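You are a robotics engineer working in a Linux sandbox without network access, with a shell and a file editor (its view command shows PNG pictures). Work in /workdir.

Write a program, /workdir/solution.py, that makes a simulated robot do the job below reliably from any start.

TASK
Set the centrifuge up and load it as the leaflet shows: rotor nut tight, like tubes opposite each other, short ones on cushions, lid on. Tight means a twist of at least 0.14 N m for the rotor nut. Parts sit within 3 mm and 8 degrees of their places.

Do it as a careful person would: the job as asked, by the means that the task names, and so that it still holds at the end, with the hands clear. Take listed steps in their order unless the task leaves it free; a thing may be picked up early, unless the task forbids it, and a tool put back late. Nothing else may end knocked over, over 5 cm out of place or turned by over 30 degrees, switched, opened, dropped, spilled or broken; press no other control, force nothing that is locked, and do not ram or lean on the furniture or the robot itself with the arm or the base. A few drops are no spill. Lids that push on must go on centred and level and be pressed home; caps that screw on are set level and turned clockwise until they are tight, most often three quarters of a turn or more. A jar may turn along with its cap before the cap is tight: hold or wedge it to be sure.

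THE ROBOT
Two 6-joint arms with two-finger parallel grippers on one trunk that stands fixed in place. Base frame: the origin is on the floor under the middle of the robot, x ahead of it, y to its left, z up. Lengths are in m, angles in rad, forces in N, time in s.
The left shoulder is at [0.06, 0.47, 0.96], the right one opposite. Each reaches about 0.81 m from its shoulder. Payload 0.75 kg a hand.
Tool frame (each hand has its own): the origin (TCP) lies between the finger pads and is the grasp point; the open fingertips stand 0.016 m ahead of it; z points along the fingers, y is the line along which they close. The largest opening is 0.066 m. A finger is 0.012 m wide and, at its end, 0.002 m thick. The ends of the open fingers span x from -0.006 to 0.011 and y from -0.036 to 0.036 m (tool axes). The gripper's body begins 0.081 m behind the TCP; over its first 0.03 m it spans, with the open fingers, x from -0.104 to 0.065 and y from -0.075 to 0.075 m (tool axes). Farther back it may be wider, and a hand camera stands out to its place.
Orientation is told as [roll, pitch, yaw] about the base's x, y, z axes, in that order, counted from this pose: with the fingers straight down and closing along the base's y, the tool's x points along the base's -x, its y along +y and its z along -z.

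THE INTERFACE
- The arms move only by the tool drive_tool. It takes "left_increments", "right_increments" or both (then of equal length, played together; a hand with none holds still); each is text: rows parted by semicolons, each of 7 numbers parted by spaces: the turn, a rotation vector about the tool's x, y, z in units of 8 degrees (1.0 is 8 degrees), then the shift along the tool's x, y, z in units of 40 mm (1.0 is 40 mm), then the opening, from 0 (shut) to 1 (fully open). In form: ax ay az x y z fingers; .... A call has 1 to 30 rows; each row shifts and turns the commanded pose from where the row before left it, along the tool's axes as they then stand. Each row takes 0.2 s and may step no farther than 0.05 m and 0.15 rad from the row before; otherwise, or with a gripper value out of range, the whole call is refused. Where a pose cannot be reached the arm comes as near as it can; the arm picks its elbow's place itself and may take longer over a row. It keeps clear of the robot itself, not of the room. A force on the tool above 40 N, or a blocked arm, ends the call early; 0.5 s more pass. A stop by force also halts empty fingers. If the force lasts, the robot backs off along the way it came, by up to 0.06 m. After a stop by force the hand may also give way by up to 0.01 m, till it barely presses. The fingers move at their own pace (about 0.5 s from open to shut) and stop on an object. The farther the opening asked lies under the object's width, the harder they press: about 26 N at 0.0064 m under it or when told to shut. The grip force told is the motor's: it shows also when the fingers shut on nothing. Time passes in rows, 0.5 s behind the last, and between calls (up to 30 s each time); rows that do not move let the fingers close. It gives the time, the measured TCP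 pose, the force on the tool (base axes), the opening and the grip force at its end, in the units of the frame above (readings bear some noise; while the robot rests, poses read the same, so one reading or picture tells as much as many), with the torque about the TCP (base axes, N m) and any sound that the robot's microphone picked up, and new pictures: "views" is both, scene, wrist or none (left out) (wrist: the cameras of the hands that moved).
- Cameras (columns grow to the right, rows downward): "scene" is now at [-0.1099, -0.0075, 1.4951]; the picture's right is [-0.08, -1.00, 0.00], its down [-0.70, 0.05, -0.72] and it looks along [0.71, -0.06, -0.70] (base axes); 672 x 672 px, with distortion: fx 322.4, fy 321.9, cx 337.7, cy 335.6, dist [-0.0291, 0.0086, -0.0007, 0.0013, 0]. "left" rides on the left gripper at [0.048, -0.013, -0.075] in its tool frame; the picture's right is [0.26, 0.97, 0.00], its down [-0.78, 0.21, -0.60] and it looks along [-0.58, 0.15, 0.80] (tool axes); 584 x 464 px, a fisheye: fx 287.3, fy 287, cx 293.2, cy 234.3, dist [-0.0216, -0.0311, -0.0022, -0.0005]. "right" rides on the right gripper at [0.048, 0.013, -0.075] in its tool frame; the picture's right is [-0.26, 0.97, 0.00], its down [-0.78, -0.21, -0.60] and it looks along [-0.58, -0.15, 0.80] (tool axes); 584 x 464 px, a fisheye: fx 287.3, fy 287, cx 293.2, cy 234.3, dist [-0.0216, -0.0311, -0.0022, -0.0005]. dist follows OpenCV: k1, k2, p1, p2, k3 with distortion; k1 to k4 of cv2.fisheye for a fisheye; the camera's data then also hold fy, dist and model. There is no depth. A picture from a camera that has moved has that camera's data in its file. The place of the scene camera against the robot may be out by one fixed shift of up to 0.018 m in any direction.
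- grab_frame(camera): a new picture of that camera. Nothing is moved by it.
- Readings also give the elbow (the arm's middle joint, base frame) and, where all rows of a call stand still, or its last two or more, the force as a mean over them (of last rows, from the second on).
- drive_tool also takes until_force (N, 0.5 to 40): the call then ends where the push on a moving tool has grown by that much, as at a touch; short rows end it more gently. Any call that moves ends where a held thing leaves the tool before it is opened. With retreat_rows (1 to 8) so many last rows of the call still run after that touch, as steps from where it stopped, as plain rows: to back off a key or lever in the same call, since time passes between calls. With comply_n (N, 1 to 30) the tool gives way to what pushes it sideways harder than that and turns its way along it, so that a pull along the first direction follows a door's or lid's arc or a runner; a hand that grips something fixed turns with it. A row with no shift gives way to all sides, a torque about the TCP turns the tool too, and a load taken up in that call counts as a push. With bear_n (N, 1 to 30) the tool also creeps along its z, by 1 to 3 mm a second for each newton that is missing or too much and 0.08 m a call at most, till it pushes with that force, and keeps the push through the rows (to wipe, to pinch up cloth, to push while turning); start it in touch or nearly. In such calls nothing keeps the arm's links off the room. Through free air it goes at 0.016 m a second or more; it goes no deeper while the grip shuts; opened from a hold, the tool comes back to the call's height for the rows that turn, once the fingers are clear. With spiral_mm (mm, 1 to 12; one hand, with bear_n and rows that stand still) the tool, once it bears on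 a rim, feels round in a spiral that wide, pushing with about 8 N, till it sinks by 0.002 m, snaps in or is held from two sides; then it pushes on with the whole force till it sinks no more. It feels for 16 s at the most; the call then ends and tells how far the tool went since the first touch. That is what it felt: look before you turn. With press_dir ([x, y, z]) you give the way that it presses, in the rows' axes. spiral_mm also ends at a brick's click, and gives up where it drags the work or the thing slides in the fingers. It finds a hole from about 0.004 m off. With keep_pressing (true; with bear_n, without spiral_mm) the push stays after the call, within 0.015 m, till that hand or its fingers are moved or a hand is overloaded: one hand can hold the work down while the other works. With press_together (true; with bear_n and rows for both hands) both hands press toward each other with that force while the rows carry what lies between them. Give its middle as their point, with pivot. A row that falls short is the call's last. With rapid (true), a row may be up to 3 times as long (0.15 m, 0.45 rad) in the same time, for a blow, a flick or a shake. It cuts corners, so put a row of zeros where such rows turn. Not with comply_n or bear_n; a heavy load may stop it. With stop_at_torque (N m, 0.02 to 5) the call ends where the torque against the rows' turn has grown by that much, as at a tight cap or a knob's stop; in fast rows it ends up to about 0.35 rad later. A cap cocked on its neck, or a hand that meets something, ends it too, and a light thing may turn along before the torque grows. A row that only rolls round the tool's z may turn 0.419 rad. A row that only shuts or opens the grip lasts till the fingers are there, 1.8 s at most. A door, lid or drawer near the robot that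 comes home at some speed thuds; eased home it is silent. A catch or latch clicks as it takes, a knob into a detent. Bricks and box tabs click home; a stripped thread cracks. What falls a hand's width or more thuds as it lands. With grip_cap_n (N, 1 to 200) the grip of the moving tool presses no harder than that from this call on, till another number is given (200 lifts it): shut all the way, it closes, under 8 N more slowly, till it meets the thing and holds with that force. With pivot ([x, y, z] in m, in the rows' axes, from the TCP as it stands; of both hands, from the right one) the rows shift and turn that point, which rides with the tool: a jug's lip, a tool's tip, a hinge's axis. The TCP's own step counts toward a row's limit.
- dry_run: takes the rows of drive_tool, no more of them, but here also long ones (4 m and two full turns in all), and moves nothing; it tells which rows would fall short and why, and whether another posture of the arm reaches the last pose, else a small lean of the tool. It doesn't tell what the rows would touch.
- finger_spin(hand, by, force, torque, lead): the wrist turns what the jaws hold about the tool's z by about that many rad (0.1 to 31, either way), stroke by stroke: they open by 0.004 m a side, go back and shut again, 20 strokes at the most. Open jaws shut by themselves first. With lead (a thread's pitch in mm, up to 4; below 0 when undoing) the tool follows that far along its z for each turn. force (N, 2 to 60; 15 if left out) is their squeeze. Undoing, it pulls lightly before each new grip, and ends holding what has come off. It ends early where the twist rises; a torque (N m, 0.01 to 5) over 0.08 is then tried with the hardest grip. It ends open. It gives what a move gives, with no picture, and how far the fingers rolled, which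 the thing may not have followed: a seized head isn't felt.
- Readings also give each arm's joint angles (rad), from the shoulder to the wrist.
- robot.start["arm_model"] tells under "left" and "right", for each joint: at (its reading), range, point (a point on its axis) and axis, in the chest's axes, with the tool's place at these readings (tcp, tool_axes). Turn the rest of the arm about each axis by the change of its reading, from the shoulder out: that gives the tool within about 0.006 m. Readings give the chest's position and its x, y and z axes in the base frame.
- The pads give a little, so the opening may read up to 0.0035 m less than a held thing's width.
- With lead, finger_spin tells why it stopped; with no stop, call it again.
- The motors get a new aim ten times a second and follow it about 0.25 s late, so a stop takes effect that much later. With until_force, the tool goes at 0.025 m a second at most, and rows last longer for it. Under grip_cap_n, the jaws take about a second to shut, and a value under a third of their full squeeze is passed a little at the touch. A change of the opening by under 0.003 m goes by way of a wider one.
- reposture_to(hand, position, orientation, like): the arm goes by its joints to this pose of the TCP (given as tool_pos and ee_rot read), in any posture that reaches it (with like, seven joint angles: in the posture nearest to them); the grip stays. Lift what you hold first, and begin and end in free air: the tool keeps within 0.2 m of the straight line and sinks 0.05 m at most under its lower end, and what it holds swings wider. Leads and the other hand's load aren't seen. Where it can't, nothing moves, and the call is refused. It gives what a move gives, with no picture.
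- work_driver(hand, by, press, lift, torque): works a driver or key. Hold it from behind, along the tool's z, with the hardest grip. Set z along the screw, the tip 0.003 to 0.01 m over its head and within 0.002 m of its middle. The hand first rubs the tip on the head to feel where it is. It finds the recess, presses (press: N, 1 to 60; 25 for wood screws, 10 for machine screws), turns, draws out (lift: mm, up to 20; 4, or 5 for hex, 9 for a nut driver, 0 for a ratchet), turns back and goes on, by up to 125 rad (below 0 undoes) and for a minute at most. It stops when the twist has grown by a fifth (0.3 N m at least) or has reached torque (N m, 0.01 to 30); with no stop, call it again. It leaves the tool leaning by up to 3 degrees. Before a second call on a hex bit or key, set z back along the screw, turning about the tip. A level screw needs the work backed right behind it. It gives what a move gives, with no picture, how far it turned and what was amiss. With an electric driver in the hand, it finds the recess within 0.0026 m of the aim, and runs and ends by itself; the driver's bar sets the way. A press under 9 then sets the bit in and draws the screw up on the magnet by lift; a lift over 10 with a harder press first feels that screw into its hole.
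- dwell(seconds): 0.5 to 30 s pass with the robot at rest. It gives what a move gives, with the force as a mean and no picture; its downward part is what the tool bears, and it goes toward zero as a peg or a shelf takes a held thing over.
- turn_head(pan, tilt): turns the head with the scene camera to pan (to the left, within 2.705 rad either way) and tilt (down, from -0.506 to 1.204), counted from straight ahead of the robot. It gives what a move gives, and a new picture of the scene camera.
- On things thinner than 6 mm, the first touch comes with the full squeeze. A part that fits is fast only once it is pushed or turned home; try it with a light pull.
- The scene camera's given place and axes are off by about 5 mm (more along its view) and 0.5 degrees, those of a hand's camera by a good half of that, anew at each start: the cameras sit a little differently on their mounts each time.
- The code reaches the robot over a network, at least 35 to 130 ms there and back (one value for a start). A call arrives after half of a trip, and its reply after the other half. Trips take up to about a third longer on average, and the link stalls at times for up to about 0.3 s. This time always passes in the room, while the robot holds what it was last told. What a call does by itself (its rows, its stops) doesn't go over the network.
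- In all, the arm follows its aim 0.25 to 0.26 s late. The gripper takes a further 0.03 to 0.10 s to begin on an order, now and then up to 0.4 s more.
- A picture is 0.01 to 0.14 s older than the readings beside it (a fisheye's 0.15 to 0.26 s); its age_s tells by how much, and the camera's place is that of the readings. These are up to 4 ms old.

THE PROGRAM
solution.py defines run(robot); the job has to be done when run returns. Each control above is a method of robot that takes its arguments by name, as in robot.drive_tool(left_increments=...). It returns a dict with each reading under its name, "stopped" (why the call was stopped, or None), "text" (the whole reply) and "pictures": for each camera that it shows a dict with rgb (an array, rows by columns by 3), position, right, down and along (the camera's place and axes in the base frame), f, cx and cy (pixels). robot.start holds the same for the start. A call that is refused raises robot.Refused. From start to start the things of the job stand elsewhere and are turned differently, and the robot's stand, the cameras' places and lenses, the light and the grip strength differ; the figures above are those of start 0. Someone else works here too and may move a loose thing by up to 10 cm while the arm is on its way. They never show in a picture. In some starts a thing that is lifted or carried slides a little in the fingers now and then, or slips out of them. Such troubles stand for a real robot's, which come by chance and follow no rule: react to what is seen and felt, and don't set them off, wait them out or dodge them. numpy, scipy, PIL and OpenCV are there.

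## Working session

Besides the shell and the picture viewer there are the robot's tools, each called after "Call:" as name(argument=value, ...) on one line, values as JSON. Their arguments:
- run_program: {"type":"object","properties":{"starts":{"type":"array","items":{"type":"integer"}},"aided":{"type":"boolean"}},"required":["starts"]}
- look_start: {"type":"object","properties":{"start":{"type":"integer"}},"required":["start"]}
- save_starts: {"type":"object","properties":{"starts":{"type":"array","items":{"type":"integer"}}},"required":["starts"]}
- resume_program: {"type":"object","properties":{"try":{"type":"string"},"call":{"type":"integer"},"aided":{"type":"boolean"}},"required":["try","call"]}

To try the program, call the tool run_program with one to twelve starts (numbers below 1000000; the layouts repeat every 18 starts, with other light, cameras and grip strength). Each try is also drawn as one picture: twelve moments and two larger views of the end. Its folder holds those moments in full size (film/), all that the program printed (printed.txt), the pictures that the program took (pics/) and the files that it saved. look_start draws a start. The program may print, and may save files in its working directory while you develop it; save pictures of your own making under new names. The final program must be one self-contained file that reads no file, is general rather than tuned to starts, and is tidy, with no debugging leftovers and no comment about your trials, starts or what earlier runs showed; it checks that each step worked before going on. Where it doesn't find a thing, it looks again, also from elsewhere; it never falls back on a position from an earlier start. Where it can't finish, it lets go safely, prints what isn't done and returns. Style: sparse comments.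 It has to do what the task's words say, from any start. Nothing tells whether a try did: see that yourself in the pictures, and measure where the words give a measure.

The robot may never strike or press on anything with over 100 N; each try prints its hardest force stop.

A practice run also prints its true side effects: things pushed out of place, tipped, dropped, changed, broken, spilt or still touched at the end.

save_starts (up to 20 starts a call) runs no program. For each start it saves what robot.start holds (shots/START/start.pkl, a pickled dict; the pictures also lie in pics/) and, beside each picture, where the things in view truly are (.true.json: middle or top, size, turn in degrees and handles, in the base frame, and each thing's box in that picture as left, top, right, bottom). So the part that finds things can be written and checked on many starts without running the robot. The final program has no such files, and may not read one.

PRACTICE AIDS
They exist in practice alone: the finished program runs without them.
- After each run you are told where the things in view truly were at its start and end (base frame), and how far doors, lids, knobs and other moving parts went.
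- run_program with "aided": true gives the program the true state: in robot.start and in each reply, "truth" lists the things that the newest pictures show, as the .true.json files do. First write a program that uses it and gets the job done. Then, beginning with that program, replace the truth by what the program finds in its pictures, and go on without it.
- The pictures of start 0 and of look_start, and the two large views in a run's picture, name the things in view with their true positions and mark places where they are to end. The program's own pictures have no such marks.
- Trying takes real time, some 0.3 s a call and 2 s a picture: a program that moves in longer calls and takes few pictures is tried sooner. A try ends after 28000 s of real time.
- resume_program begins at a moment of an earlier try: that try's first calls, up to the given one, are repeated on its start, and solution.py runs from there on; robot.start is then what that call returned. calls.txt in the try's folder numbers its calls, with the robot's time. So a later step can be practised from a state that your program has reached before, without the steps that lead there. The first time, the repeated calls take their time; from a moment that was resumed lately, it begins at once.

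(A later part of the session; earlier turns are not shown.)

```bash
cd /workdir && cat src/p7_see.py
```

```text
# ---------------------------------------------------------------- moving about and looking

def neutral(view, machine):
    """The camera's colour cast, from the grey bowl."""
    colour = np.median(view.at(view.rgb, view.project(carry(machine, hoop(0.06, BOWL_FLOOR, 60, ANY)[:, :3]))), 0)
    return colour / colour.mean()


def spot_machine(view, near, reach, swing):
    """The centrifuge's pose by its recess and its label, searched for round a pose."""
    shifts = grid(0, 0, 0, *(steps(r, 5 * MM if r > 0.15 else 4 * MM) for r in reach), 0)
    T = search([view], lambda eye: hoop(RECESS, DECK, 60, DARK), near, shifts)
    return search([view], label_outline, T, grid(0, 0, steps(swing, 0.03), 0, 0, 0))


class Station:
    def __init__(self, robot):
        self.robot, self.bench = robot, Bench()
        self.planner, self.arms = Planner(self.bench), [Arm(robot, side) for side in SHOULDER]
        self.arms[0].twin, self.arms[1].twin = self.arms[::-1]
        self.scene_white, self.scene_fix, self.watcher = 1.0, np.eye(4), None

    def home(self, arm):
        return arm.joints(move(SHOULDER[arm.side] + [0.22, 0, 0.09]) @ aim(0, 0))

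    def nearest(self, point):
        return min(self.arms, key=lambda arm: norm(point - SHOULDER[arm.side]))

    def travel(self, arm, goal, opening=None):
        twin = arm.twin
        for _ in range(3):
            path = self.planner.way(arm, np.clip(goal, LOW, HIGH))
            if self.planner.apart(arm, path[::2], twin, twin.q).min() < 0.04:
                twin.follow(self.planner.way(twin, self.home(twin)))
                self.watcher = None
            if opening is not None:
                arm.grip = opening / STROKE
            if not arm.follow(path, 0.7 if arm.held else 1.1):
                return
            self.lift(arm)
        raise Trouble('the %s arm was stopped on its way' % arm.side)

    def lift(self, arm, first_step=0.01 * UP):
        T = move(first_step) @ arm.pose()
        lowest = carry(T @ arm.hold, np.vstack(arm.held.kind.hulls))[:, 2].min() if arm.held else T[2, 3] - 0.03
        arm.glide(T, move(0, 0, max(0.005, CARRY_HEIGHT - lowest)) @ T)

    def park(self, arm):
        if abs(arm.q - self.home(arm)).max() > 0.1:
            self.travel(arm, self.home(arm))

    def overview(self):
        view = View(self.robot.grab_frame(camera='scene')['pictures']['scene'], self.scene_white)
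        view.T = self.scene_fix @ view.T
        return view.without([hull for arm in self.arms for hull in arm.hulls()])

    def wake(self):
        for arm in self.arms:
            arm.reposture(self.home(arm))
            arm.find_mount()

    def find_machine(self):
        for pan, tilt in ((0, 0.85), (0.3, 0.8), (-0.3, 0.8)):
            picture = self.robot.turn_head(pan=pan, tilt=tilt)['pictures']['scene']
            view = View(picture)
            T = spot_machine(view, move(0.45, 0, TABLE), (0.2, 0.4), np.pi)
            T, matched = fit([view], machine_outline, T, spread([0, 0, 5], [20, 20, 0]), spans=(4, 3, 2, 2))
            if matched > 0.6:
                self.bench.machine.T, self.scene_white = T, neutral(view, T)
                return View(picture, self.scene_white)
        raise Trouble('the centrifuge was not found')

    def find_furniture(self, view):
        bench, y = self.bench, self.bench.machine.T[1, 3]
        shifts = steps(0.08, 8 * MM), steps(0.13, 8 * MM), 0
        bench.leaflet = search([view], leaflet_outline, move(0.77, y, TABLE), grid(0, 0, steps(0.28, 0.04), *shifts))
        turns = np.concatenate([steps(0.2, 0.04), steps(0.2, 0.04) + np.pi])
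        bench.trays = [search([view], tray_outline, move(0.45, y + side, TABLE), grid(0, 0, turns, *shifts))
                       for side in (0.33, -0.33)]

    def calibrate(self):
        """Fits the arms' errors and the centrifuge's place to all sightings of it."""
        machine = self.bench.machine

        def residuals(x):
            M, found = move(x[0], x[1], TABLE) @ rz(x[2]), [(x[:2] - pos(machine.T)[:2]) / 0.02]
            for arm, errors in zip(self.arms, x[3:].reshape(2, -1)):
                found.append(errors / ERROR_SPREAD)
                if arm.sightings:
                    q, camera = map(np.array, zip(*arm.sightings))
                    miss = untwist(inv(M @ camera) @ true_pose(arm.side, q, errors) @ arm.mount)
                    found.append((miss / spread(0.25, 1)).ravel())
            return np.concatenate(found)

        x = np.concatenate([pos(machine.T)[:2], [heading(machine.T)], *(arm.errors for arm in self.arms)])
        x = least_squares(residuals, x, loss='soft_l1', f_scale=2, x_scale=0.01, max_nfev=12).x
        machine.T = move(x[0], x[1], TABLE) @ rz(x[2])
        for arm, errors in zip(self.arms, x[3:].reshape(2, -1)):
            arm.errors = errors

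    def get_bearings(self, arm):
        """Looks at the centrifuge from postures far apart, to learn what the arm's readings miss."""
        views, visited, machine = [], [], self.bench.machine
        for _ in range(10):
            q, steep = self.planner.viewpoints(arm, pos(machine.T) + 0.08 * UP, 0.24 if arm.sightings else 0.31)
            novelty = cdist(q * [3, 3, 2, 1, 1.5, 0.6], np.array(visited) * [3, 3, 2, 1, 1.5, 0.6]).min(1) if visited else -strain(q)
            visited.append(q[np.argmax(novelty - 0.4 * strain(q) - 0.05 * abs(q - arm.q).sum(1) + np.minimum(steep, 0.75) * 4)])
            self.travel(arm, visited[-1])
            view, reach = arm.look(), 0.17 if len(arm.sightings) < 2 else 0.05
            turns = steps(reach, 0.014)
            T = search([view], machine_outline, machine.T, grid(turns, turns, steps(0.7 * reach, 0.03), 0, 0, steps(reach / 8, 0.02)), view.T)
            T, matched = fit([view], machine_outline, T, spread(4, 20), view.T, (12, 8, 6, 4, 3, 2, 2), machine.T)
            note('bearing', arm.side, round(matched, 2), len(view.outline(machine_outline, T)), six(inv(view.T) @ T @ inv(machine.T) @ view.T))  #D
            if matched > 0.85 and len(view.outline(machine_outline, T)) > 120:
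                if not arm.sightings:
                    arm.white = neutral(view, T)
                else:
                    views.append((view, inv(T) @ view.T))
                arm.sightings.append((arm.q, inv(T) @ view.T))
                self.calibrate()
            if len(arm.sightings) >= 6:
                return views
        raise Trouble('the %s hand camera could not make out the centrifuge' % arm.side)

    def look_at(self, arm, target, distance, shun=()):
        q, steep = self.planner.viewpoints(arm, target, distance)
        if not len(q):
            return []
        cost = 4 * (1 - steep) + 0.3 * strain(q) + 0.1 * abs(q - arm.q).sum(1)
        for view in shun:
            cost += 2 * np.exp(-(norm(pos(arm.pose(q) @ arm.mount) - pos(view.T)) / 0.1) ** 2)
        arm.fix = np.eye(4)
        self.travel(arm, q[cost.argmin()], None if arm.held else STROKE)
        return [arm.look()]

    def sweep(self, arm, shun=()):
        y, places = self.bench.machine.T[1, 3], ((0.64, 0.08), (0.65, 0.28), (0.62, 0.48), (0.38, 0.48), (0.38, 0.27))
        return [view for x, side in places
                for view in self.look_at(arm, np.array([x, y - MIRROR[arm.side] * side, TABLE]), 0.32, shun)]

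    def survey(self):
        self.wake()
        scene = self.find_machine()
        self.find_furniture(scene)
        told, views, sightings = self.bench.machine.T, [], []
        for arm in self.arms:
            sightings += self.get_bearings(arm)
            self.park(self.arms[0])
        self.scene_fix = self.bench.machine.T @ inv(told)
        scene.T, self.bench.leaflet = self.scene_fix @ scene.T, self.scene_fix @ self.bench.leaflet
        for view, camera in sightings:
            view.T = self.bench.machine.T @ camera
        for arm in self.arms[::-1]:
            views += self.sweep(arm)
            self.park(arm)
        for i, tray in enumerate(self.scene_fix @ np.array(self.bench.trays)):
            near = [view for view in views if norm(pos(view.T) - pos(tray)) < 0.42]
            self.bench.trays[i] = fit(near, tray_outline, tray, spread([0, 0, 3], [10, 10, 0]), spans=(10, 7, 5, 3))[0]
        for kind in KINDS:
            self.bench.find([scene, *views, *(view for view, _ in sightings)], kind, 0.6)
        note('machine', six(self.bench.machine.T), [(e.errors[18:] / MM).round(1) for e in self.arms])  #D
        for p in self.bench.parts: note('part', p.kind.name, np.round(p.score, 2), six(p.T))  #D

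    def hunt(self, kind):
        """Looks for missing parts, first round where one was last, then all over the table."""
        bench, views = self.bench, []

        def searches():
            for last in [p.middle() for p in bench.missed if p.kind is kind][-1:] * 3:
                yield self.look_at(self.nearest(last), np.array([*last[:2], bench.floor(last)]), 0.3, views)
            for _ in range(2):
                for arm in self.arms:
                    yield self.sweep(arm, views) + self.look_at(arm, pos(bench.machine.T) + BOWL_FLOOR * UP, 0.3, views)
                    self.park(arm)
                    yield [self.overview()]
                bench.missed = []

        search_on = searches()
        while sum(p.kind is kind for p in bench.parts) < kind.count:
            new = next(search_on, None)
            if new is None:
                raise Missing('the %s was not found' % kind.name)
            views += new
            for p in bench.find(views, kind, 0.5):  #D
                note('hunted', kind.name, len(views), six(p.T), p.score)  #D

    def notice(self, view, wanted):
        """Brings the other loose parts up to date with a picture."""
        bench = self.bench
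        for i, tray in enumerate(bench.trays):
            if wanted.kind.radius < 0.02 and norm(carry(tray, [pos(cup) for cup in HOLDERS]) - wanted.middle()).min() < 0.1:
                T, matched = fit([view.without([h for p in bench.parts for h in p.hulls()])], tray_outline, tray,
                                 spread([0, 0, 1], [4, 4, 0]), move(wanted.middle()), (9, 6, 4, 3))
                note('  tray %.2f' % matched, six(inv(tray) @ T))  #D
                show('tray', view, tray_outline, T)  #D
                bench.trays[i] = T if matched > 0.4 else tray
        for part in [p for p in bench.parts if not p.seated and p is not wanted]:
            if norm(part.middle() - pos(view.T)) > 0.3 or not bench.in_sight(view, part):
                continue
            patch = view.project(carry(part.T, part.kind.patch))
            if likeness(view, part.kind, part.T)[0] > 0.2 and part.kind.radius < 0.05:
                bench.refine([view], part, 3 * MM)
            elif not view.at(view.blind, patch).any():
                if view.at(view.mask(part.kind.hue), 0.7 * patch + 0.3 * patch.mean(0)).mean() < 0.1:
                    note('gone', part.kind.name, six(part.T))  #D
                    bench.forget(part)
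        for kind in KINDS:
            if sum(p.kind is kind for p in bench.parts) < kind.count:
                for p in bench.find([view], kind, 0.5):  #D
                    note('new', kind.name, six(p.T), p.score)  #D

    def uncluttered(self, view):
        things = [p for p in self.bench.parts if p.kind not in (ROTOR, LID) and self.bench.aboard(p) or p.kind is ROTOR and not p.seated]
        return view.without([hull for p in things for hull in p.hulls()] + view.arm.twin.hulls())

    def anchor(self, view, shape):
        """Corrects a hand's pose by where its camera sees the centrifuge."""
        arm, M, clear = view.arm, self.bench.machine.T, self.uncluttered(view)
        T, matched = fit([clear], shape, M, spread(0.7, 3), view.T, (9, 6, 4, 3, 2, 2))
        if matched < 0.7:
            turns = steps(0.045, 0.015)
            T = search([clear], shape, M, grid(turns, turns, turns[1::2], 0, 0, steps(0.008, 0.008)), view.T)
            T, matched = fit([clear], shape, T, spread(1, 4), view.T, prior=M)
        note('  anchor', shape.__name__[:4], arm.side, round(matched, 2), len(clear.outline(shape, T)), six(inv(view.T) @ T @ inv(M) @ view.T))  #D
        if shape.__name__ == 'landmark': show('anchor', clear, shape, T)  #D
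        if matched < 0.55 or len(clear.outline(shape, T)) < 40:
            return False
        arm.correct(M @ inv(T))
        view.T = M @ inv(T) @ view.T
        return True

    def track(self, rotor, views):
        """Finds how the rotor is turned on its spindle."""
        bench, shifts = self.bench, steps(2 * MM, 2 * MM)
        for view in views:
            self.anchor(view, bench.casing)
        clear = [self.uncluttered(view) for view in views]
        T = search(clear, bench.rotor_showing, rotor.T, grid(0, 0, steps(30 * DEG, DEG), shifts, shifts, 0), sigma=spread(6, 2))
        T, matched = fit(clear, bench.rotor_showing, T, spread([0.5, 0.5, 5], 1.5), spans=(4, 3, 2, 2))
        note('  track %.2f' % matched, [len(v.outline(bench.rotor_showing, T)) for v in clear], six(inv(rotor.T) @ T), '%.1f' % (bench.rotor_turn() / DEG))  #D
        bench.turn_rotor(heading(inv(rotor.T) @ T) if matched > 0.4 else 0)

    def relocate(self, arm, near):
        """Finds the centrifuge anew once it has moved, and takes along what is in it."""
        bench, views = self.bench, []
        for reach in (0.03, 0.11, 0.11):
            views += self.look_at(arm, pos(near) + 0.08 * UP, 0.26 + reach / 2, views)
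            for view in views[-1:]:
                view = view.without(arm.twin.hulls() + (arm.twin.held.hulls() if arm.twin.held else []))
                T = spot_machine(view, near, (reach, reach), 0.6)
                T, matched = fit([view], bench.casing, T, spread([1, 1, 5], [10, 10, 3]), spans=(9, 6, 4, 3, 2, 2))
                note('relocate', round(matched, 2), six(inv(bench.machine.T) @ T))  #D
                if matched > 0.6:
                    shift = move(*pos(T)[:2], TABLE) @ rz(heading(T)) @ inv(bench.machine.T)
                    for part in [p for p in bench.parts if bench.aboard(p) and p is not arm.twin.held] + [bench.machine]:
                        part.T = shift @ part.T
                    return
        raise Trouble('the centrifuge was lost from sight')

    def watch(self, arm, busy):
        """Brings an idle arm to where its camera sees the other hand's work from the side, clear of its postures."""
        target, across = pos(self.bench.machine.T) + DECK * UP, arm.twin.pose(busy[-1])[:3, 1]
        q, steep = map(np.concatenate, zip(*(self.planner.viewpoints(arm, target, d) for d in (0.27, 0.32, 0.38, 0.45))))
        line_of_sight = target - pos(arm.pose(q) @ arm.mount)
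        cost = (6 * abs(steep - 0.7) + 0.3 * strain(q) + 0.15 * abs(q - arm.q).sum(1) + 15 * norm(line_of_sight)
                + 8 * norm(pos(arm.pose(q)) - SHOULDER[arm.side]) - 3 * np.minimum(abs(unit(line_of_sight) @ across), 0.5))
        q = q[np.argsort(cost)]
        busy = np.vstack([busy, self.planner.way(arm.twin, busy[0])[::3]])
        for goal in (goal for goal in q if self.planner.apart(arm, goal, arm.twin, busy)[0] > 0.055):
            if abs(goal - arm.q).max() > 0.15 or self.watcher is not arm:
                arm.fix = np.eye(4)
                self.travel(arm, goal, STROKE)
            self.watcher = arm
            return
        note('no watcher')  #D
        self.watcher = None
        self.park(arm)

    def sight(self, arm, own=None):
        """Pictures of the bowl from a working hand and from the watching one, each set right by the centrifuge."""
        views = [own or arm.look()] + ([arm.twin.look()] if self.watcher is arm.twin else [])
        for rotor in self.bench.all(ROTOR, True):
            self.track(rotor, views)
        return [view if view.arm is arm else view.without(arm.hulls()) for view in views if self.anchor(view, self.bench.landmark)]
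```

```bash
cd /workdir && cat src/p8_job.py
```

```text
# ---------------------------------------------------------------- picking and placing

def gripped(kind, hold):
    """A part's pose in the hand once the pads have squared it between them."""
    point, direction = carry(hold, [0, 0, kind.grip_height]) * [1, 0, 1], unit(axis(hold) * [1, 0, 1])
    T = twist([*np.cross(axis(hold), direction), 0, 0, 0]) @ hold
    return move(point - carry(T, [0, 0, kind.grip_height])) @ T


class Handler(Station):
    def miss(self, part, grip, why):
        self.bench.forget(part)
        self.planner.failed.append(grip)
        raise Trouble(why % part.kind.name)

    def approach(self, arm, part, seat):
        """Brings the open hand over a part, and looks at it from there."""
        bench, kind = self.bench, part.kind
        arm.fix, self.watcher = np.eye(4), None if self.watcher is arm else self.watcher
        T = self.planner.grip(arm, part, seat)[1]
        for inertia in (0.15, 0.6, 3):
            self.travel(arm, arm.joints(standoff(T)), kind.opening)
            view, before = arm.look(), part.T
            self.notice(view, part)
            view = bench.unhidden(view, part)
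            matched = bench.refine([view], part, 8 * MM)
            show('far', view, kind.outline, part.T)  #D
            note('far', kind.name, arm.side, '%.2f' % matched, '%.2f' % likeness(view, kind, part.T)[0], len(view.outline(kind.outline, part.T)), six(part.T), ((pos(part.T) - pos(before)) / MM).round(1))  #D
            if matched < 0.35:
                part.T = before
                self.miss(part, T, 'the %s is not where it was')
            cost, T = self.planner.grip(arm, part, seat, inertia)
            note('  grip', round(cost, 1), six(inv(T) @ part.T), arm.joints(T).round(2))  #D
            if cost > HOPELESS:
                break
            if norm(untwist(inv(T) @ arm.pose())[:3]) < 0.6:
                return view, T
        raise Trouble('no grip was found on the %s' % kind.name)

    def pick(self, arm, part, seat):
        bench, kind = self.bench, part.kind
        far, T = self.approach(arm, part, seat)
        arm.glide(move(0, 0, 0.065) @ T, move(0, 0, 0.028) @ T)
        near, before = bench.unhidden(arm.look(), part), part.T
        bench.refine([far, near], part, 0)
        part.T, matched = fit([near], kind.outline, part.T, spread(0.5, [3, 3, 0.5]), move(part.middle()), (3, 2, 2))
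        show('near', near, kind.outline, part.T)  #D
        note('  near %.2f' % matched, len(near.outline(kind.outline, part.T)), ((pos(part.T) - pos(before)) / MM).round(1), six(part.T))  #D
        if matched < 0.3:
            self.miss(part, T, 'the %s is not where it was')
        T = move(carry(part.T, [0, 0, kind.grip_height]) - carry(before, [0, 0, kind.grip_height])) @ T
        arm.settle(T, spread(1.5, [0.7, 1, 1]))
        arm.jaws(0)
        note('  shut %.1f' % (arm.opening / MM), six(inv(arm.pose() @ move(PAD)) @ T @ move(PAD)))  #D
        if not -6.5 * MM < arm.opening - 2 * kind.grip_radius < 4 * MM:
            self.miss(part, T, 'the fingers missed the %s')
        arm.held, arm.hold, arm.source = part, gripped(kind, inv(arm.pose()) @ part.T), pos(part.T)
        self.lift(arm, 0.03 * UP if part.lying() else (0.06 if bench.aboard(part) else 0.03) * axis(part.T))

    def find_held(self, arm, views, seat):
        """The pose of the held part in pictures, also where it has slid or swung in the fingers."""
        part = arm.held
        shape, about, sigma = seat.showing(seat.offset(part)[2]), arm.pose() @ move(PAD), spread([1.5, 4, 1.5], [2, 1, 2])
        if part.kind.lies:
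            T, lean = part.T, steps(0.05, 0.0125)
            for twists in (grid(0, steps(0.3, 0.025), 0, steps(7 * MM, MM), 0, steps(9 * MM, 1.5 * MM)),
                           grid(lean, 0, lean, 0, steps(MM, 0.5 * MM), 0),
                           grid(0, steps(0.15, 0.0125), 0, steps(3 * MM, 0.5 * MM), 0, steps(4 * MM, MM))):
                T = search(views, shape, T, twists, about, 1.2 * sigma)
            T, matched = fit(views, shape, T, 1.2 * sigma, about, (3, 2, 2, 2), part.T)
        else:
            T = search(views, shape, part.T, grid(0, 0, steps(0.3, 0.03), 0, 0, 0)) if part.kind is ROTOR else part.T
            T, matched = fit(views, shape, T, sigma, about, (8, 6, 4, 3, 2, 2))
            if matched < 0.75:
                slid = search(views, shape, T, grid(0, steps(0.35, 0.05), 0, steps(0.008, 0.002), 0, steps(0.01, 0.002)), about)
                slid, better = fit(views, shape, slid, sigma, about)
                note('  slid %.2f %.2f' % (matched, better), six(inv(about) @ slid @ inv(T) @ about))  #D
                T = slid if better > matched + 0.08 else T
        for v in views: show('held', v, shape, T)  #D
        note('  held %.2f' % matched, [len(v.outline(shape, T)) for v in views], six(inv(about) @ T @ inv(part.T) @ about), 'to seat', six(inv(seat.pose()) @ T))  #D
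        return T

    def measure(self, arm, seat, earlier=None):
        """Finds the held part against its seat. An earlier picture shows the same hold before another background."""
        part, own = arm.held, arm.look()
        views = [own] if isinstance(seat, Stopover) else self.sight(arm, own)
        if not views:
            return False
        arm.correct(np.eye(4))
        if earlier:
            earlier.T = own.T
        if earlier or not part.kind.lies:
            part.T = self.find_held(arm, (views if own in views else [own]) + ([earlier] if earlier else []), seat)
            arm.hold = inv(arm.pose()) @ part.T
        if own not in views:
            shape = seat.showing(seat.offset(part)[2])
            T, matched = fit(views, shape, part.T, spread(0.5, [3, 3, 2]), move(part.middle()), (8, 6, 4, 3, 2, 2))
            for v in views: show('held', v, shape, T)  #D
            note('  watched %.2f' % matched, [len(v.outline(shape, T)) for v in views], six(inv(part.T) @ T), 'to seat', six(inv(seat.pose()) @ T))  #D
            arm.correct(T @ inv(part.T))
        if seat.host.kind is SLEEVE:
            clear, host = [view.without(part.hulls()) for view in views], seat.host
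            T, matched = fit(clear, collar_outline, host.T, spread(0, [0.7, 0.7, 0.3]), spans=(4, 3, 2, 2))
            note('  host %.2f' % matched, six(inv(host.T) @ T))  #D
            show('host', clear[0], collar_outline, T)  #D
            host.T = T if matched > 0.55 else host.T
        return True

    def coax(self, arm, seat, spin):
        """Shifts and twists a part that has caught on a rim. Returns whether it came free."""
        caught = seat.offset(arm.held)[2]
        self.events = self.__dict__.get('events', int(self.bench.machine.T[0, 3] * 1e6)) + 1  #D
        for k in range(8):
            variant = (self.events + k // 4) % 3  #D
            reach = (1.0 if seat.sunk and caught < seat.sunk - 2.8 * MM else 1.7) * (1 + 0.1 * k) * MM
            aside = reach * np.array([np.cos(2.4 * k), np.sin(2.4 * k)])
            hand = spin @ rz((-1) ** k * 0.17 * (variant < 2)) @ inv(arm.hold)
            if variant:
                arm.nudge(seat.pose() @ move(*aside, caught + 2.5 * MM) @ hand, 0)
                note('    up', (seat.offset(arm.held) / MM).round(1), (aside / MM).round(1))  #D
            stopped = arm.nudge(seat.pose() @ move(*aside, caught - 5 * MM) @ hand, 0)
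            note('   coax', seat.kind.name[:3], k, 'V%d' % variant, '%.1f' % ((caught - seat.rims[-1]) / MM), (seat.offset(arm.held) / MM - [0, 0, caught / MM]).round(1), (aside / MM).round(1), arm.force)  #D
            if stopped or seat.offset(arm.held)[2] < caught - 2.5 * MM:
                return not stopped
        return False

    def lower(self, arm, seat, spin):
        """Feeds the held part down its seat's axis in even steps. Returns whether it went all the way."""
        owed, free, patience = 0.0, arm.bias, 2
        for _ in range(50):
            *off, height = seat.offset(arm.held)
            note('   lower', six(inv(seat.pose() @ spin) @ arm.held.T)[:2], (seat.offset(arm.held) / MM).round(1), arm.force, round(owed / MM))  #D
            free = arm.bias if owed < MM else free
            at_rim = height > seat.enough and any(-8 * MM < height - rim < 1.5 * MM for rim in seat.rims)
            if height < seat.release + MM:
                break
            if owed > (2 if isinstance(seat, Stopover) and height < 3 * MM else 3.2 if at_rim else 6) * MM:
                arm.bias, owed, patience = free, 0.0, patience - 1
                if at_rim and patience >= 0 and self.coax(arm, seat, spin):
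                    continue
                break
            to_rim = min((height - rim for rim in seat.rims if height > rim), default=None)
            if to_rim is None:
                step, off = 10 * MM if height < seat.rims[-1] - 6 * MM else 5 * MM, 0.5 * np.array(off)
            else:
                step, off = 5 * MM if to_rim < 4.5 * MM else (to_rim - 2.5 * MM) / np.ceil((to_rim - 2.5 * MM) / 0.007), (0, 0)
            step = min(step, height - seat.release + MM)
            if arm.nudge(seat.pose() @ move(*off, height - step) @ spin @ inv(arm.hold)):
                break
            owed = max(0, owed + 0.7 * step - height + seat.offset(arm.held)[2])
        arm.bias = free
        return seat.offset(arm.held)[2] < seat.release + MM

    def poise(self, arm, seat):
        """Holds the part over its seat, measured. Returns its turn about the seat's axis."""
        for _ in range(3):
            cost, spin = self.planner.spin(arm, seat)
            if cost > HOPELESS:
                break
            ready, home = (seat.pose(height) @ spin @ inv(arm.hold) for height in (seat.rims[0] + 0.022, seat.release))
            above = move(0, 0, max(0.02, CARRY_HEIGHT - carry(ready @ arm.hold, np.vstack(seat.kind.hulls))[:, 2].min())) @ ready
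            note('place', seat.kind.name, round(cost, 1), arm.joints(ready).round(2))  #D
            if not isinstance(seat, Stopover):
                self.watch(arm.twin, arm.joints(np.array([above, ready, home])))
            self.travel(arm, arm.joints(above))
            earlier = arm.look() if seat.kind.lies else None
            arm.glide(ready)
            found = self.measure(arm, seat, earlier)
            if found and axis(arm.held.T) @ axis(seat.pose()) > np.cos(10 * DEG):
                return spin
            self.lift(arm)
            if not found:
                self.relocate(arm.twin, self.bench.machine.T)
        raise Trouble('the %s could not be held over its place' % seat.kind.name)

    def insert(self, arm, seat):
        for attempt in range(4):
            spin = self.poise(arm, seat)
            if not (self.lower(arm, seat, spin) and seat.kind.lies or isinstance(seat, Stopover)):
                arm.slacken()
                self.measure(arm, seat)
            x, y, height = seat.offset(arm.held)
            if height < seat.enough and (np.hypot(x, y) < 4.5 * MM or isinstance(seat, Stopover)):
                return spin
            note('blocked', attempt)  #D
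            self.lift(arm, max(seat.rims[0] + 0.012 - height, 0.008) * axis(seat.pose()))
        raise Trouble('the %s would not go in' % seat.kind.name)

    def place(self, arm, seat):
        bench, part = self.bench, arm.held
        spin = self.insert(arm, seat)
        if seat.sunk and seat.kind is not CUSHION and abs(bench.rotor_turn() - ROTOR_TURN) > 3 * DEG:
            height = seat.offset(part)[2]
            note('turn back %.1f' % (bench.rotor_turn() / DEG))  #D
            for _ in range(2):
                bench.turn_rotor(np.clip(ROTOR_TURN - bench.rotor_turn(), -3 * DEG, 3 * DEG))
                arm.nudge(seat.pose(height) @ spin @ inv(arm.hold))
        arm.slacken()
        part.T, arm.held = seat.pose(), None
        arm.jaws(2 * seat.kind.grip_radius + seat.gape)
        self.lift(arm, 0.02 * axis(seat.pose()))
        if not isinstance(seat, Stopover):
            self.inspect(arm, seat, part)
            part.seated, seat.part = True, part

    def inspect(self, arm, seat, part):
        """Makes sure that a part has stayed in its seat."""
        views, shape, kind = self.sight(arm), seat.showing(0), seat.kind
        part.T = seat.pose()
        if not views:
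            return
        if kind is CUSHION:
            collar = views[0].project(carry(seat.host.T, hoop(0.0098, SLEEVE.length, 36, ANY)[:, :3]))
            note('  collar %.2f' % views[0].at(views[0].mask(None), collar).mean())  #D
            show('after', views[0], collar_outline, seat.host.T)  #D
            if views[0].at(views[0].mask(None), collar).mean() > 0.2:
                part.T = seat.pose(seat.enough)
                raise Trouble('the cushion has not gone down its sleeve')
            return
        T = search(views, shape, part.T, grid(0, 0, 0, 0, 0, np.arange(-0.004, seat.enough + 0.01, 0.002)))
        T, matched = fit(views, shape, T, spread(1, 1), move(part.middle()))
        x, y, z = carry(inv(part.T) @ T, [0, 0, kind.length]) - [0, 0, kind.length]
        for v in views: show('after', v, shape, T)  #D
        note('  after %.2f' % matched, [len(v.outline(shape, T)) for v in views], six(inv(seat.pose()) @ T), np.array([x, y, z]) / MM)  #D
        if matched < 0.3:
            self.bench.forget(part)
            raise Trouble('the %s is not in its place' % kind.name)
        part.T = move(carry(T, [0, 0, kind.length]) - carry(part.T, [0, 0, kind.length])) @ part.T
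        if np.hypot(x, y) > 4.5 * MM or z > min(seat.enough, 4 * MM):
            part.T = T
            raise Trouble('the %s does not sit right' % kind.name)

    def lay_down(self, arm, point):
        """Lets the held part go just over a free place, however it hangs in the fingers."""
        part, (turn, tilt) = arm.held, np.array(list(itertools.product(TURNS, steps(0.6, 0.3)))).T
        R = aim(turn, tilt)
        low = carry(R, np.vstack([carry(arm.hold, np.vstack(part.kind.hulls)), hand_points(arm.side, STROKE)]))[..., 2].min(1)
        middle = carry(R @ arm.hold, [[0, 0, part.kind.length / 2]])[:, 0]
        T = move(point - middle * [1, 1, 0] + (2 * MM - low)[:, None] * UP) @ R
        handy = axis(R @ arm.hold) @ unit((SHOULDER[arm.side] - point) * [1, 1, 0])
        T = T[self.planner.cost(arm, [T], arm.opening + GAPE, [part], 100 * (middle[:, 2] - low) - 2 * handy).argmin()]
        self.travel(arm, arm.joints(move(0, 0, 0.14) @ T))
        arm.glide(move(0, 0, 0.015) @ T)
        arm.settle(T, spread(3, 1.5), 0.006)
        arm.held = None
        self.bench.forget(part)
        arm.jaws(arm.opening + 2 * GAPE)
        self.lift(arm)

    def recover(self):
        """Gets the hands up and empty after something has gone wrong."""
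        for arm in self.arms:
            if arm.held and arm.opening < arm.held.kind.grip_radius:
                self.bench.forget(arm.held)
                arm.held = None
            if not arm.held and arm.pose()[2, 3] < CARRY_HEIGHT:
                arm.jaws(arm.opening + GAPE)
                self.lift(arm)
        for arm in (a for a in self.arms if a.held):
            self.lift(arm)
            arm.correct(inv(arm.fix))
            places = self.planner.stopovers(arm.held, False) or [Stopover(arm.held.kind, arm.source)]
            place = min(places, key=lambda place: min(self.planner.spin(arm, place)[0], HOPELESS) + norm(pos(place.pose()) - SHOULDER[arm.side]))
            try:
                self.place(arm, place)
            except Trouble:
                if not arm.held or arm.opening < arm.held.kind.grip_radius:
                    raise
                self.lay_down(arm, pos(place.pose()))

    def bring(self, arm, part, seat):
        self.pick(arm, part, seat)
        if isinstance(seat, Bed):
            self.lay_down(arm, pos(seat.pose()))
        else:
            self.place(arm, seat)
        snapshot(self)  #D

    def persist(self, step, done, tries):
        """Repeats a step till a goal is reached, setting things right after each mishap."""
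        mishap = None
        for _ in range(tries):
            try:
                if mishap:
                    self.recover()
                mishap = None
                if done():
                    return
                step()
            except (Trouble, self.robot.Refused) as trouble:
                print(trouble)
                note('TROUBLE', trouble)  #D
                mishap = trouble
        if mishap or not done():
            raise mishap or Trouble('too many tries')

    def fill(self, seats):
        def step():
            empty = [seat for seat in seats if not seat.part]
            for kind in (k for k in KINDS if any(seat.kind is k for seat in empty)):
                self.hunt(kind)
            self.bring(*self.planner.next_move(self.arms, empty))

        self.persist(step, lambda: all(seat.part for seat in seats), 3 * len(seats) + 7)
        return [seat.part for seat in seats]
```

```bash
cd /workdir && cat src/p9_job.py dev/dbg.py dev/rec.py; cat mk.sh lg.sh; ls dev; nproc; free -g
```

```text
# ---------------------------------------------------------------- the job

class Job(Handler):
    def slide(self, by):
        """Shifts the empty centrifuge along x with the shut fingers of both hands in its bowl."""
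        bench, way, starts = self.bench, np.array([np.sign(by), 0, 0]), []
        spindle, reach = pos(bench.machine.T), abs(by) + 0.009
        turn, tilt, roll = np.array(list(itertools.product(TURNS, np.arange(5, 60, 5) * DEG, TURNS))).T
        for arm in self.arms:
            side, P = np.array([0, -MIRROR[arm.side], 0]), hand_points(arm.side, 0)
            T = move(spindle + (LEDGE - 0.024) * UP + 0.03 * way + 0.05 * side) @ aim(turn, tilt) @ rz(roll) @ move(-PAD)
            across = ((carry(T, P) - spindle) @ side).min(1)
            extra = (strain(arm.joints(move((reach + 0.035) * way) @ T)) + 20 * (axis(T) @ way - 0.2) ** 2 + tilt
                     + 300 * np.maximum(0.03 - across, 0))
            cost = self.planner.cost(arm, [T], 0, extra=extra)
            T, free = T[cost.argmin()], np.arange(0, 0.06, MM)[:, None] * way
            touch = move(free[np.argmax(bench.gap(carry(move(free) @ T, P)).min(1) < 0)]) @ T
            note('slide', arm.side, round(cost.min(), 1), six(T), arm.joints(T).round(2))  #D
            if cost.min() > 3 * EASY:
                raise Trouble('the %s hand cannot shift the centrifuge' % arm.side)
            arm.fix, self.watcher = np.eye(4), None
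            self.travel(arm, arm.joints(move(0.09 * UP) @ T), 0)
            starts.append((arm, T, touch))
        for arm, T, touch in starts:
            arm.glide(T, touch)

        def gone():
            return np.mean([(pos(arm.pose()) - pos(touch)) @ way for arm, _, touch in starts])

        def push(arm, touch, ahead):
            above = arm.pose()[2, 3] - touch[2, 3]
            rise = np.clip(0.5 * MM * (arm.force[2] - 5), -above, 2 * MM)
            note('   push', round(gone() / MM), round(above / MM), arm.force)  #D
            return arm.nudge(move(ahead * way + (above + rise) * UP) @ touch, 0.6)

        for _ in range(50):
            ahead = min(gone() + 0.008, reach + 0.002)
            if gone() > reach or any(push(arm, touch, ahead) for arm, _, touch in starts):
                break
        shift = gone() * way
        for arm, T, _ in starts:
            arm.slacken()
        for arm, T, _ in starts:
            arm.glide(move(shift) @ T, move(shift + 0.09 * UP) @ T)
        self.relocate(self.nearest(spindle), move(shift - 0.007 * way) @ bench.machine.T)

    def clear_away(self, part):
        def step():
            cost, *best = self.planner.relay(self.arms, part, deck=False)
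            if cost > HOPELESS:
                raise Trouble('no hand can get at the %s' % part.kind.name)
            self.bring(*best)

        there = part.middle()
        self.persist(step, lambda: part not in self.bench.parts or norm(part.middle() - there) > 0.02, 4)

    def make_room(self):
        """Draws the centrifuge forward off parts that are shut in behind it, and leaves it near its place."""
        machine, needs = self.bench.machine, self.planner.room_needed(self.arms)
        origin, need = pos(machine.T), max(needs.values(), default=0)
        if need:
            self.slide(-need)
        if need > 0.04:
            for part in needs:
                self.clear_away(part)
        aims = iter((0.018, 0.026, 0.033))
        self.persist(lambda: self.slide(origin[0] - next(aims) - machine.T[0, 3]), lambda: norm(pos(machine.T) - origin) < 0.041, 3)

    def tighten(self, nut, rotor):
        """Runs the nut down the stud, stroke by stroke, till it takes well over the twist that is asked for."""
        spindle = pos(self.bench.machine.T)
        arm, grip_point = self.nearest(spindle), move(PAD)
        x, y, _ = spindle - SHOULDER[arm.side]
        width, level = 2 * NUT.grip_radius, rotor.T[2, 3] + HUB_TOP + 0.0125

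        def pads(angle, rise=0.0):
            return move(*spindle[:2], level + rise) @ aim(np.arctan2(y, x) + angle, 25 * DEG)

        def swing(angles, speed, rise=0.0):
            arm.follow(arm.joints(pads(angles, rise) @ inv(grip_point)), speed)

        def resistance():
            return -(arm.torque @ axis(arm.pose())) / np.cos(25 * DEG)

        def state(tag):  #D
            T = inv(pads(0)) @ arm.pose() @ grip_point  #D
            note(tag, ((pos(arm.pose() @ grip_point) - pos(pads(0))) / MM).round(1), '%.1f' % (wrap(heading(arm.pose()) - heading(pads(0))) / DEG), arm.force, arm.torque, '%.2f' % resistance(), '%.1f' % (arm.opening / MM))  #D

        arc = np.arange(70, -71, -10) * DEG
        arc = arc[self.planner.cost(arm, [pads(arc) @ inv(grip_point)], width + GAPE, [nut]) < EASY - 2]
        note('arc', arm.side, (arc / DEG).round())  #D
        self.watch(arm.twin, arm.joints(pads(arc) @ inv(grip_point)))
        self.travel(arm, arm.joints(pads(arc[len(arc) // 2], 0.06) @ inv(grip_point)), width + GAPE)
        arm.glide(pads(arc[len(arc) // 2], 0.03) @ inv(grip_point))
        self.sight(arm)
        arm.glide(pads(arc[0], 0.03) @ inv(grip_point))
        free = []
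        for _ in range(60):
            arm.settle(pads(arc[0]) @ inv(grip_point), spread(4, 1.5))
            arm.jaws(width - 0.0047)
            state('gripped')  #D
            if arm.opening < width - 0.004:
                raise Trouble('the fingers missed the rotor nut')
            swing(arc[1:], 1.5)
            state('turned')  #D
            free.append(resistance())
            drift = norm((pos(arm.pose() @ grip_point) - spindle)[:2])
            arm.jaws(width + GAPE)
            if free[-1] > np.median(free) + 0.12 or drift > 3.5 * MM or len(free) % 10 == 0:
                middle = len(arc) // 3
                swing(arc[:middle - 1 if middle else None:-1][1:], 2, 0.004)
                arm.settle(pads(arc[middle]) @ inv(grip_point), spread(4, 1))
                arm.jaws(0)
                for angle in arc[middle] - np.arange(1, 9) * 3 * DEG:
                    swing(np.array([angle]), 1)
                    state('proof')  #D
                    if resistance() > min(np.median(free), 0.1) + 0.22:
                        arm.slacken()
                        arm.jaws(width + GAPE)
                        self.lift(arm, 0.025 * UP)
                        return arm
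                arm.jaws(width + GAPE)
                swing(arc[middle + 2::-1], 2, 0.004)
            else:
                swing(arc[-2::-1], 2, 0.004)
        raise Trouble('the rotor nut did not get tight')

    def fasten(self, nut, rotor):
        views = self.sight(self.tighten(nut, rotor))
        home = rotor.T @ move(0, 0, HUB_TOP)
        T, matched = fit(views, NUT.outline, search(views, NUT.outline, home, grid(0, 0, 0, 0, 0, steps(0.01, MM))), spread(1, 1))
        for v in views: show('nut', v, NUT.outline, T)  #D
        note('nut %.2f' % matched, six(inv(home) @ T))  #D
        nut.T = home @ move(0, 0, pos(inv(home) @ T)[2])
        snapshot(self)  #D

    def press(self, lid):
        """Presses the lid home by its knob."""
        knob = carry(lid.T, [0, 0, LID.length])
        arm = self.nearest(knob)
        x, y, _ = knob - SHOULDER[arm.side]
        T = move(knob) @ aim(np.arctan2(y, x), 20 * DEG) @ move(-0.0037, 0, -0.016)
        self.travel(arm, arm.joints(move(0, 0, 0.04) @ T), 0)
        self.sight(arm)
        arm.glide(move(0, 0, 0.01) @ T)
        arm.settle(move(0, 0, 0.002) @ T, spread(3, 1.5))
        arm.bear(-UP, 12)
        note('pressed', six(inv(T) @ arm.pose()), arm.force)  #D
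        self.lift(arm, 0.03 * UP)
        return arm

    def work(self):
        bench, machine, hub = self.bench, self.bench.machine, ROTOR_FOOT
        self.task = 'finding the things'
        if not bench.parts:  #D
            self.survey()
            self.seats = {}  #D
            snapshot(self)  #D
        def memo(key, seats): return self.__dict__.setdefault('seats', {}).setdefault(key, seats)  #D
        if 'room' not in self.__dict__.setdefault('seats', {}):  #D
            self.make_room()
            self.seats['room'] = 1  #D
            snapshot(self)  #D
        self.task = 'the damper ring'
        self.fill(memo('ring', [Seat(RING, machine, move(0, 0, BASE_TOP), (STUD_TOP - BASE_TOP, SHAFT_TOP - BASE_TOP), 0.002, 0.02)]))
        self.task = 'the rotor'
        rotor, = self.fill(memo('rotor', [Seat(ROTOR, machine, move(0, 0, hub) @ rz(ROTOR_TURN), (STUD_TOP - hub, SHAFT_TOP - hub), 0.002, 0.025)]))
        self.task = 'the rotor nut'
        nut, = self.fill(memo('nut', [Seat(NUT, rotor, move(0, 0, HUB_TOP + 0.0072), (0.009,), -0.003, 0.0045)]))
        self.persist(lambda: self.fasten(nut, rotor), lambda: pos(inv(rotor.T) @ nut.T)[2] < HUB_TOP + 0.003, 3)
        self.task = 'the sleeves'
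        sleeves = self.fill(memo('sleeves', [Seat(SLEEVE, rotor, rz(k * 60 * DEG) @ MOUTH @ move(0, 0, -0.058), (0.058,), 0.008, 0.03, 0.058)
                             for k in range(6)]))
        self.task = 'the cushions'
        seats = memo('cushions', [Seat(CUSHION, sleeve, move(0, 0, 0.002), (0.064,), 0.055, 0.059, 0.064) for sleeve in sleeves])
        if 'pair' not in self.seats:  #D
            self.hunt(CUSHION)
            self.seats['pair'] = self.planner.easiest_pair(self.arms, seats)  #D
        k = self.seats['pair']  #D
        self.fill(seats[k::3])
        self.task = 'the tubes'
        self.fill(memo('tubes', [Seat(kind, sleeve, move(0, 0, 0.085 - kind.length), (kind.length - 0.019,), 0.008, kind.length - 0.044, kind.length - 0.019)
                   for kind, sleeve in zip([GREEN_TUBE, YELLOW_TUBE, PURPLE_TUBE] * 2, sleeves[k:] + sleeves[:k])]))
        self.task = 'the lid'
        lid, = self.fill(memo('lid', [Seat(LID, machine, move(0, 0, DECK - 0.008), (0.008,), -0.003, 0.002)]))
        self.inspect(self.press(lid), self.seats['lid'][0], lid)

    def finish(self):
        self.persist(lambda: None, lambda: True, 1)
        for arm in self.arms:
            self.park(arm)


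def run(robot):
    robot = Recorder(robot)  #D
    job = restore(robot) or Job(robot)  #D
    try:
        job.work()
        job.finish()
    except (Trouble, Missing) as trouble:
        print('Not done:', job.task, trouble)
        note('NOT DONE', job.task, trouble)  #D
    except Done: pass  #D
    except Exception:  #D
        import traceback; note(traceback.format_exc()); raise  #D
    finally:  #D
        finish(robot)  #D
import pickle, json, glob, os, sys, time
np.set_printoptions(linewidth=200, suppress=True, precision=2)
def draw(view, Es=(), c=None, h=None, sc=2, gain=1.0, blind=False, text='', flip=True):
    im=np.clip(255*(view.rgb[...,::-1]/255.)**(1/gain),0,255).astype(np.uint8)
    if blind: im[view.blind>0]=im[view.blind>0]//2+np.array([0,40,0],np.uint8)
    if c is None: x0=y0=0; W,H=view.size
    else: x0,y0,W,H=c[0]-h,c[1]-h,2*h,2*h
    M=np.array([[sc,0,-x0*sc+(sc-1)/2],[0,sc,-y0*sc+(sc-1)/2]],float)
    im=cv2.warpAffine(im,M,(int(W*sc),int(H*sc)),flags=cv2.INTER_CUBIC)
    for i,E in enumerate(Es):
        for q in view.project(np.atleast_2d(E)[:,:3]):
            if np.all(abs(q)<3000): cv2.circle(im,tuple((M@[q[0],q[1],1]*16).astype(int)),14,[(0,255,0),(0,255,255),(255,255,0),(255,0,255)][i%4],-1,cv2.LINE_AA,4)
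    if flip and view.fisheye: im=im[::-1,::-1].copy()
    if text: cv2.putText(im,text,(4,16),0,0.5,(0,255,255),1)
    return im
def tile(ims,cols,out='/workdir/v/a.png'):
    ims=list(ims); H=max(i.shape[0] for i in ims); W=max(i.shape[1] for i in ims)
    ims=[cv2.copyMakeBorder(i,0,H-i.shape[0],0,W-i.shape[1],0) for i in ims]
    while len(ims)%cols: ims.append(np.zeros_like(ims[0]))
    cv2.imwrite(out,np.vstack([np.hstack(ims[i:i+cols]) for i in range(0,len(ims),cols)]))
def six(T): v=untwist(T); return np.r_[v[:3]/DEG,v[3:]/MM].round(1)
def truth(s): return json.load(open(f'/workdir/shots/{s}/pics/000_scene.true.json'))['things']
def true_machine(s):
    c=[t for t in truth(s) if t['name']=='centrifuge'][0]
    return move(*c['centre'][:2],TABLE)@rz(np.radians(c['yaw']+90))@move(0.025,0,0)
NAMES={'damper ring':'RING','rotor':'ROTOR','tube sleeve':'SLEEVE','tube cushion':'CUSHION','short green-capped tube':'GREEN_TUBE','purple-capped tube':'PURPLE_TUBE','yellow-capped tube':'YELLOW_TUBE'}
def true_parts(things):
    out=[]
    for t in things:
        k=globals().get(NAMES.get(t['name'],'LID' if 'lid' in t['name'] else 'NUT' if 'nut' in t['name'] else '-'))
        if k: out.append((k,move(*t['centre'][:2],t['foot_top_z'][0])@rz(np.radians(t['yaw'])),t))
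    return out
def all_true(lists):
    out=[]
    for things in lists:
        for k,T,t in true_parts(things or []):
            if not any(k is k2 and norm(pos(T)-pos(T2))<0.004 for k2,T2,_ in out): out.append((k,T,t))
    return out

LIMIT = 4200
class Recorder:
    """Passes calls on to the robot and keeps the replies."""
    def __init__(s, robot):
        s.robot, s.Refused, s.start, s.n, s.t0 = robot, robot.Refused, robot.start, 0, time.time()
        s.f = open('calls.pkl', 'wb'); s.keep('start', {}, robot.start); s.truth = robot.start.get('truth'); s.pics = 0; s.busy = 0
    def keep(s, name, kw, r):
        r = {k: v for k, v in r.items() if k not in SHOULDER and k != 'scene'}
        if r.get('pictures'): r['pictures'] = {c: {**p, 'rgb': cv2.imencode('.png', p['rgb'])[1]} for c, p in r['pictures'].items()}
        pickle.dump((name, kw, r), s.f); s.f.flush()
    def __getattr__(s, name):
        def call(**kw):
            if time.time() - s.t0 > LIMIT: raise Done('time')
            t = time.time(); r = getattr(s.robot, name)(**kw); s.busy += time.time() - t; s.n += 1; s.keep(name, kw, r)
            if r.get('pictures'): s.truth = r.get('truth'); s.pics += 1
            return r
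        return call
def records(folder):
    out = []
    with open(folder + '/calls.pkl', 'rb') as f:
        while True:
            try: out.append(pickle.load(f))
            except EOFError: return out
def unpack(r):
    r = dict(r)
    if r.get('pictures'): r['pictures'] = {c: {**p, 'rgb': cv2.imdecode(p['rgb'], 1)} for c, p in r['pictures'].items()}
    return r
class Done(BaseException): pass
class Replayer:
    def __init__(s, folder, n=0):
        s.log = records(folder); s.n = n; s.start = unpack(s.log[n][2]); s.Refused = KeyError; s.truth = s.start.get('truth'); s.t0 = time.time(); s.pics = 0; s.busy = 0
    def __getattr__(s, name):
        def call(**kw):
            s.n += 1
            if s.n >= len(s.log) or s.log[s.n][0] != name: raise Done((s.n, name))
            r = unpack(s.log[s.n][2])
            if r.get('pictures'): s.truth = r.get('truth')
            return r
        return call
LOG={'t0':time.time(),'robot':None,'shows':[],'f':None,'n':0}
def note(*a):
    r=LOG['robot']
    if LOG['f'] is None: LOG['f']=open('log.txt','w') if r is not None and not isinstance(r,Replayer) else sys.stdout
    print('%3d %4d'%(r.n if r else 0,time.time()-LOG['t0']),*a,file=LOG['f'],flush=True)
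def show(tag,view,shape,T):
    r=LOG['robot']; E=view.outline(shape,T)
    if not len(E): return
    uv=view.project(E[:,:3]); c=(uv.min(0)+uv.max(0))/2; h=int(max(45,np.ptp(uv,axis=0).max()/2+15))
    os.makedirs('show',exist_ok=True); LOG['n']+=1
    cv2.imwrite('show/%04d_%03d_%s.jpg'%(r.n,LOG['n'],tag),draw(view,[E],c=c.astype(int),h=h,sc=190/h,text='%d %s'%(r.n,tag),gain=1.3))
class _P(pickle.Pickler):
    def persistent_id(s,o):
        if isinstance(o,Kind): return o.name
        if isinstance(o,(Recorder,Replayer)): return 'robot'
        if isinstance(o,type) and o.__name__ in ('Job','Arm','Bench','Planner','Part','Seat','Stopover','Bed'): return 'class '+o.__name__
def snapshot(job):
    r=LOG['robot']; os.makedirs('snap',exist_ok=True)
    with open('snap/%04d.pkl'%r.n,'wb') as f: _P(f).dump(job)
    note('snapshot',round(time.time()-LOG['t0']))
def thaw(path,robot):
    class U(pickle.Unpickler):
        def persistent_load(s,i): return robot if i=='robot' else globals()[i[6:]] if i.startswith('class ') else [k for k in KINDS if k.name==i][0]
    job=U(open(path,'rb')).load(); job.planner.__dict__.setdefault('failed',[]); return job
def restore(robot):
    LOG['robot']=robot; LOG['t0']=time.time()
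    if robot.start['clock']<1: return None
    path=open('/workdir/dev/resume.txt').read().strip(); robot.n=int(os.path.basename(path)[:-4])
    job=thaw(path,robot); job.arms[0].twin,job.arms[1].twin=job.arms[::-1]; job.__dict__.setdefault('watcher',None); job.bench.__dict__.setdefault('missed',[])
    for a in job.arms:
        if a.side+'_tool_pos' in robot.start: a.read(robot.start)
        a.__dict__.setdefault('bias',np.zeros(6)); a.reposture(a.q)
    return job
def finish(robot):
    note('end: %d calls %d pics, %.0f s, %.0f s waiting'%(robot.n,robot.pics,time.time()-LOG['t0'],robot.busy))
#!/bin/bash
cd /workdir; cat src/p*.py dev/dbg.py dev/rec.py $@ > solution.py; python3 -m py_compile solution.py && python3 -m pyflakes solution.py 2>/dev/null | head
#!/bin/bash
d=${1:-$(ls -d /workdir/runs/[0-9]* | tail -1 | xargs basename)}; grep -v '^\(left\|right\|chest\|head\)' /workdir/runs/$d/log.txt | cut -c1-${W:-200}
a1.py
a2.py
a3.py
a4.py
a5.py
a6.py
a7.py
a8.py
bun.py
bun2.py
cfit.py
cx.py
d0.py
dbg.py
e1.py
e2.py
e3.py
e4.py
ed.py
ev.py
fa.py
ffit.py
ffit2.py
ffit3.py
ffit4.py
fit0.py
fit1.py
h1.py
h2.py
he.py
ins.py
j2.py
j3.py
j4.py
j5.py
j6.py
j7.py
j8.py
j9.py
jl.py
k1.py
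k2.py
kfit.py
kfit2.py
kfit3.py
kin0.py
l10.py
l11.py
l8.py
l9.py
lay.py
ld.py
lib0.py
mont.py
ms.py
n1.py
n2.py
n3.py
n4.py
n5.py
n6.py
plan.py
raw.py
rec.py
resume.txt
rfit.py
rp.py
sb.py
sh.py
smoke.py
sol_031.py
st.py
sv.py
t1.py
t2.py
t3.py
tk.py
tr.py
und.py
vis0.py
vw.py
x1.py
x10.py
x10a.py
x2.py
x3.py
x4.py
x5.py
x6.py
x7.py
x8.py
x9.py
2
               total        used        free      shared  buff/cache   available
Mem:               3           0           3           0           0           3
Swap:              0           0           0
```

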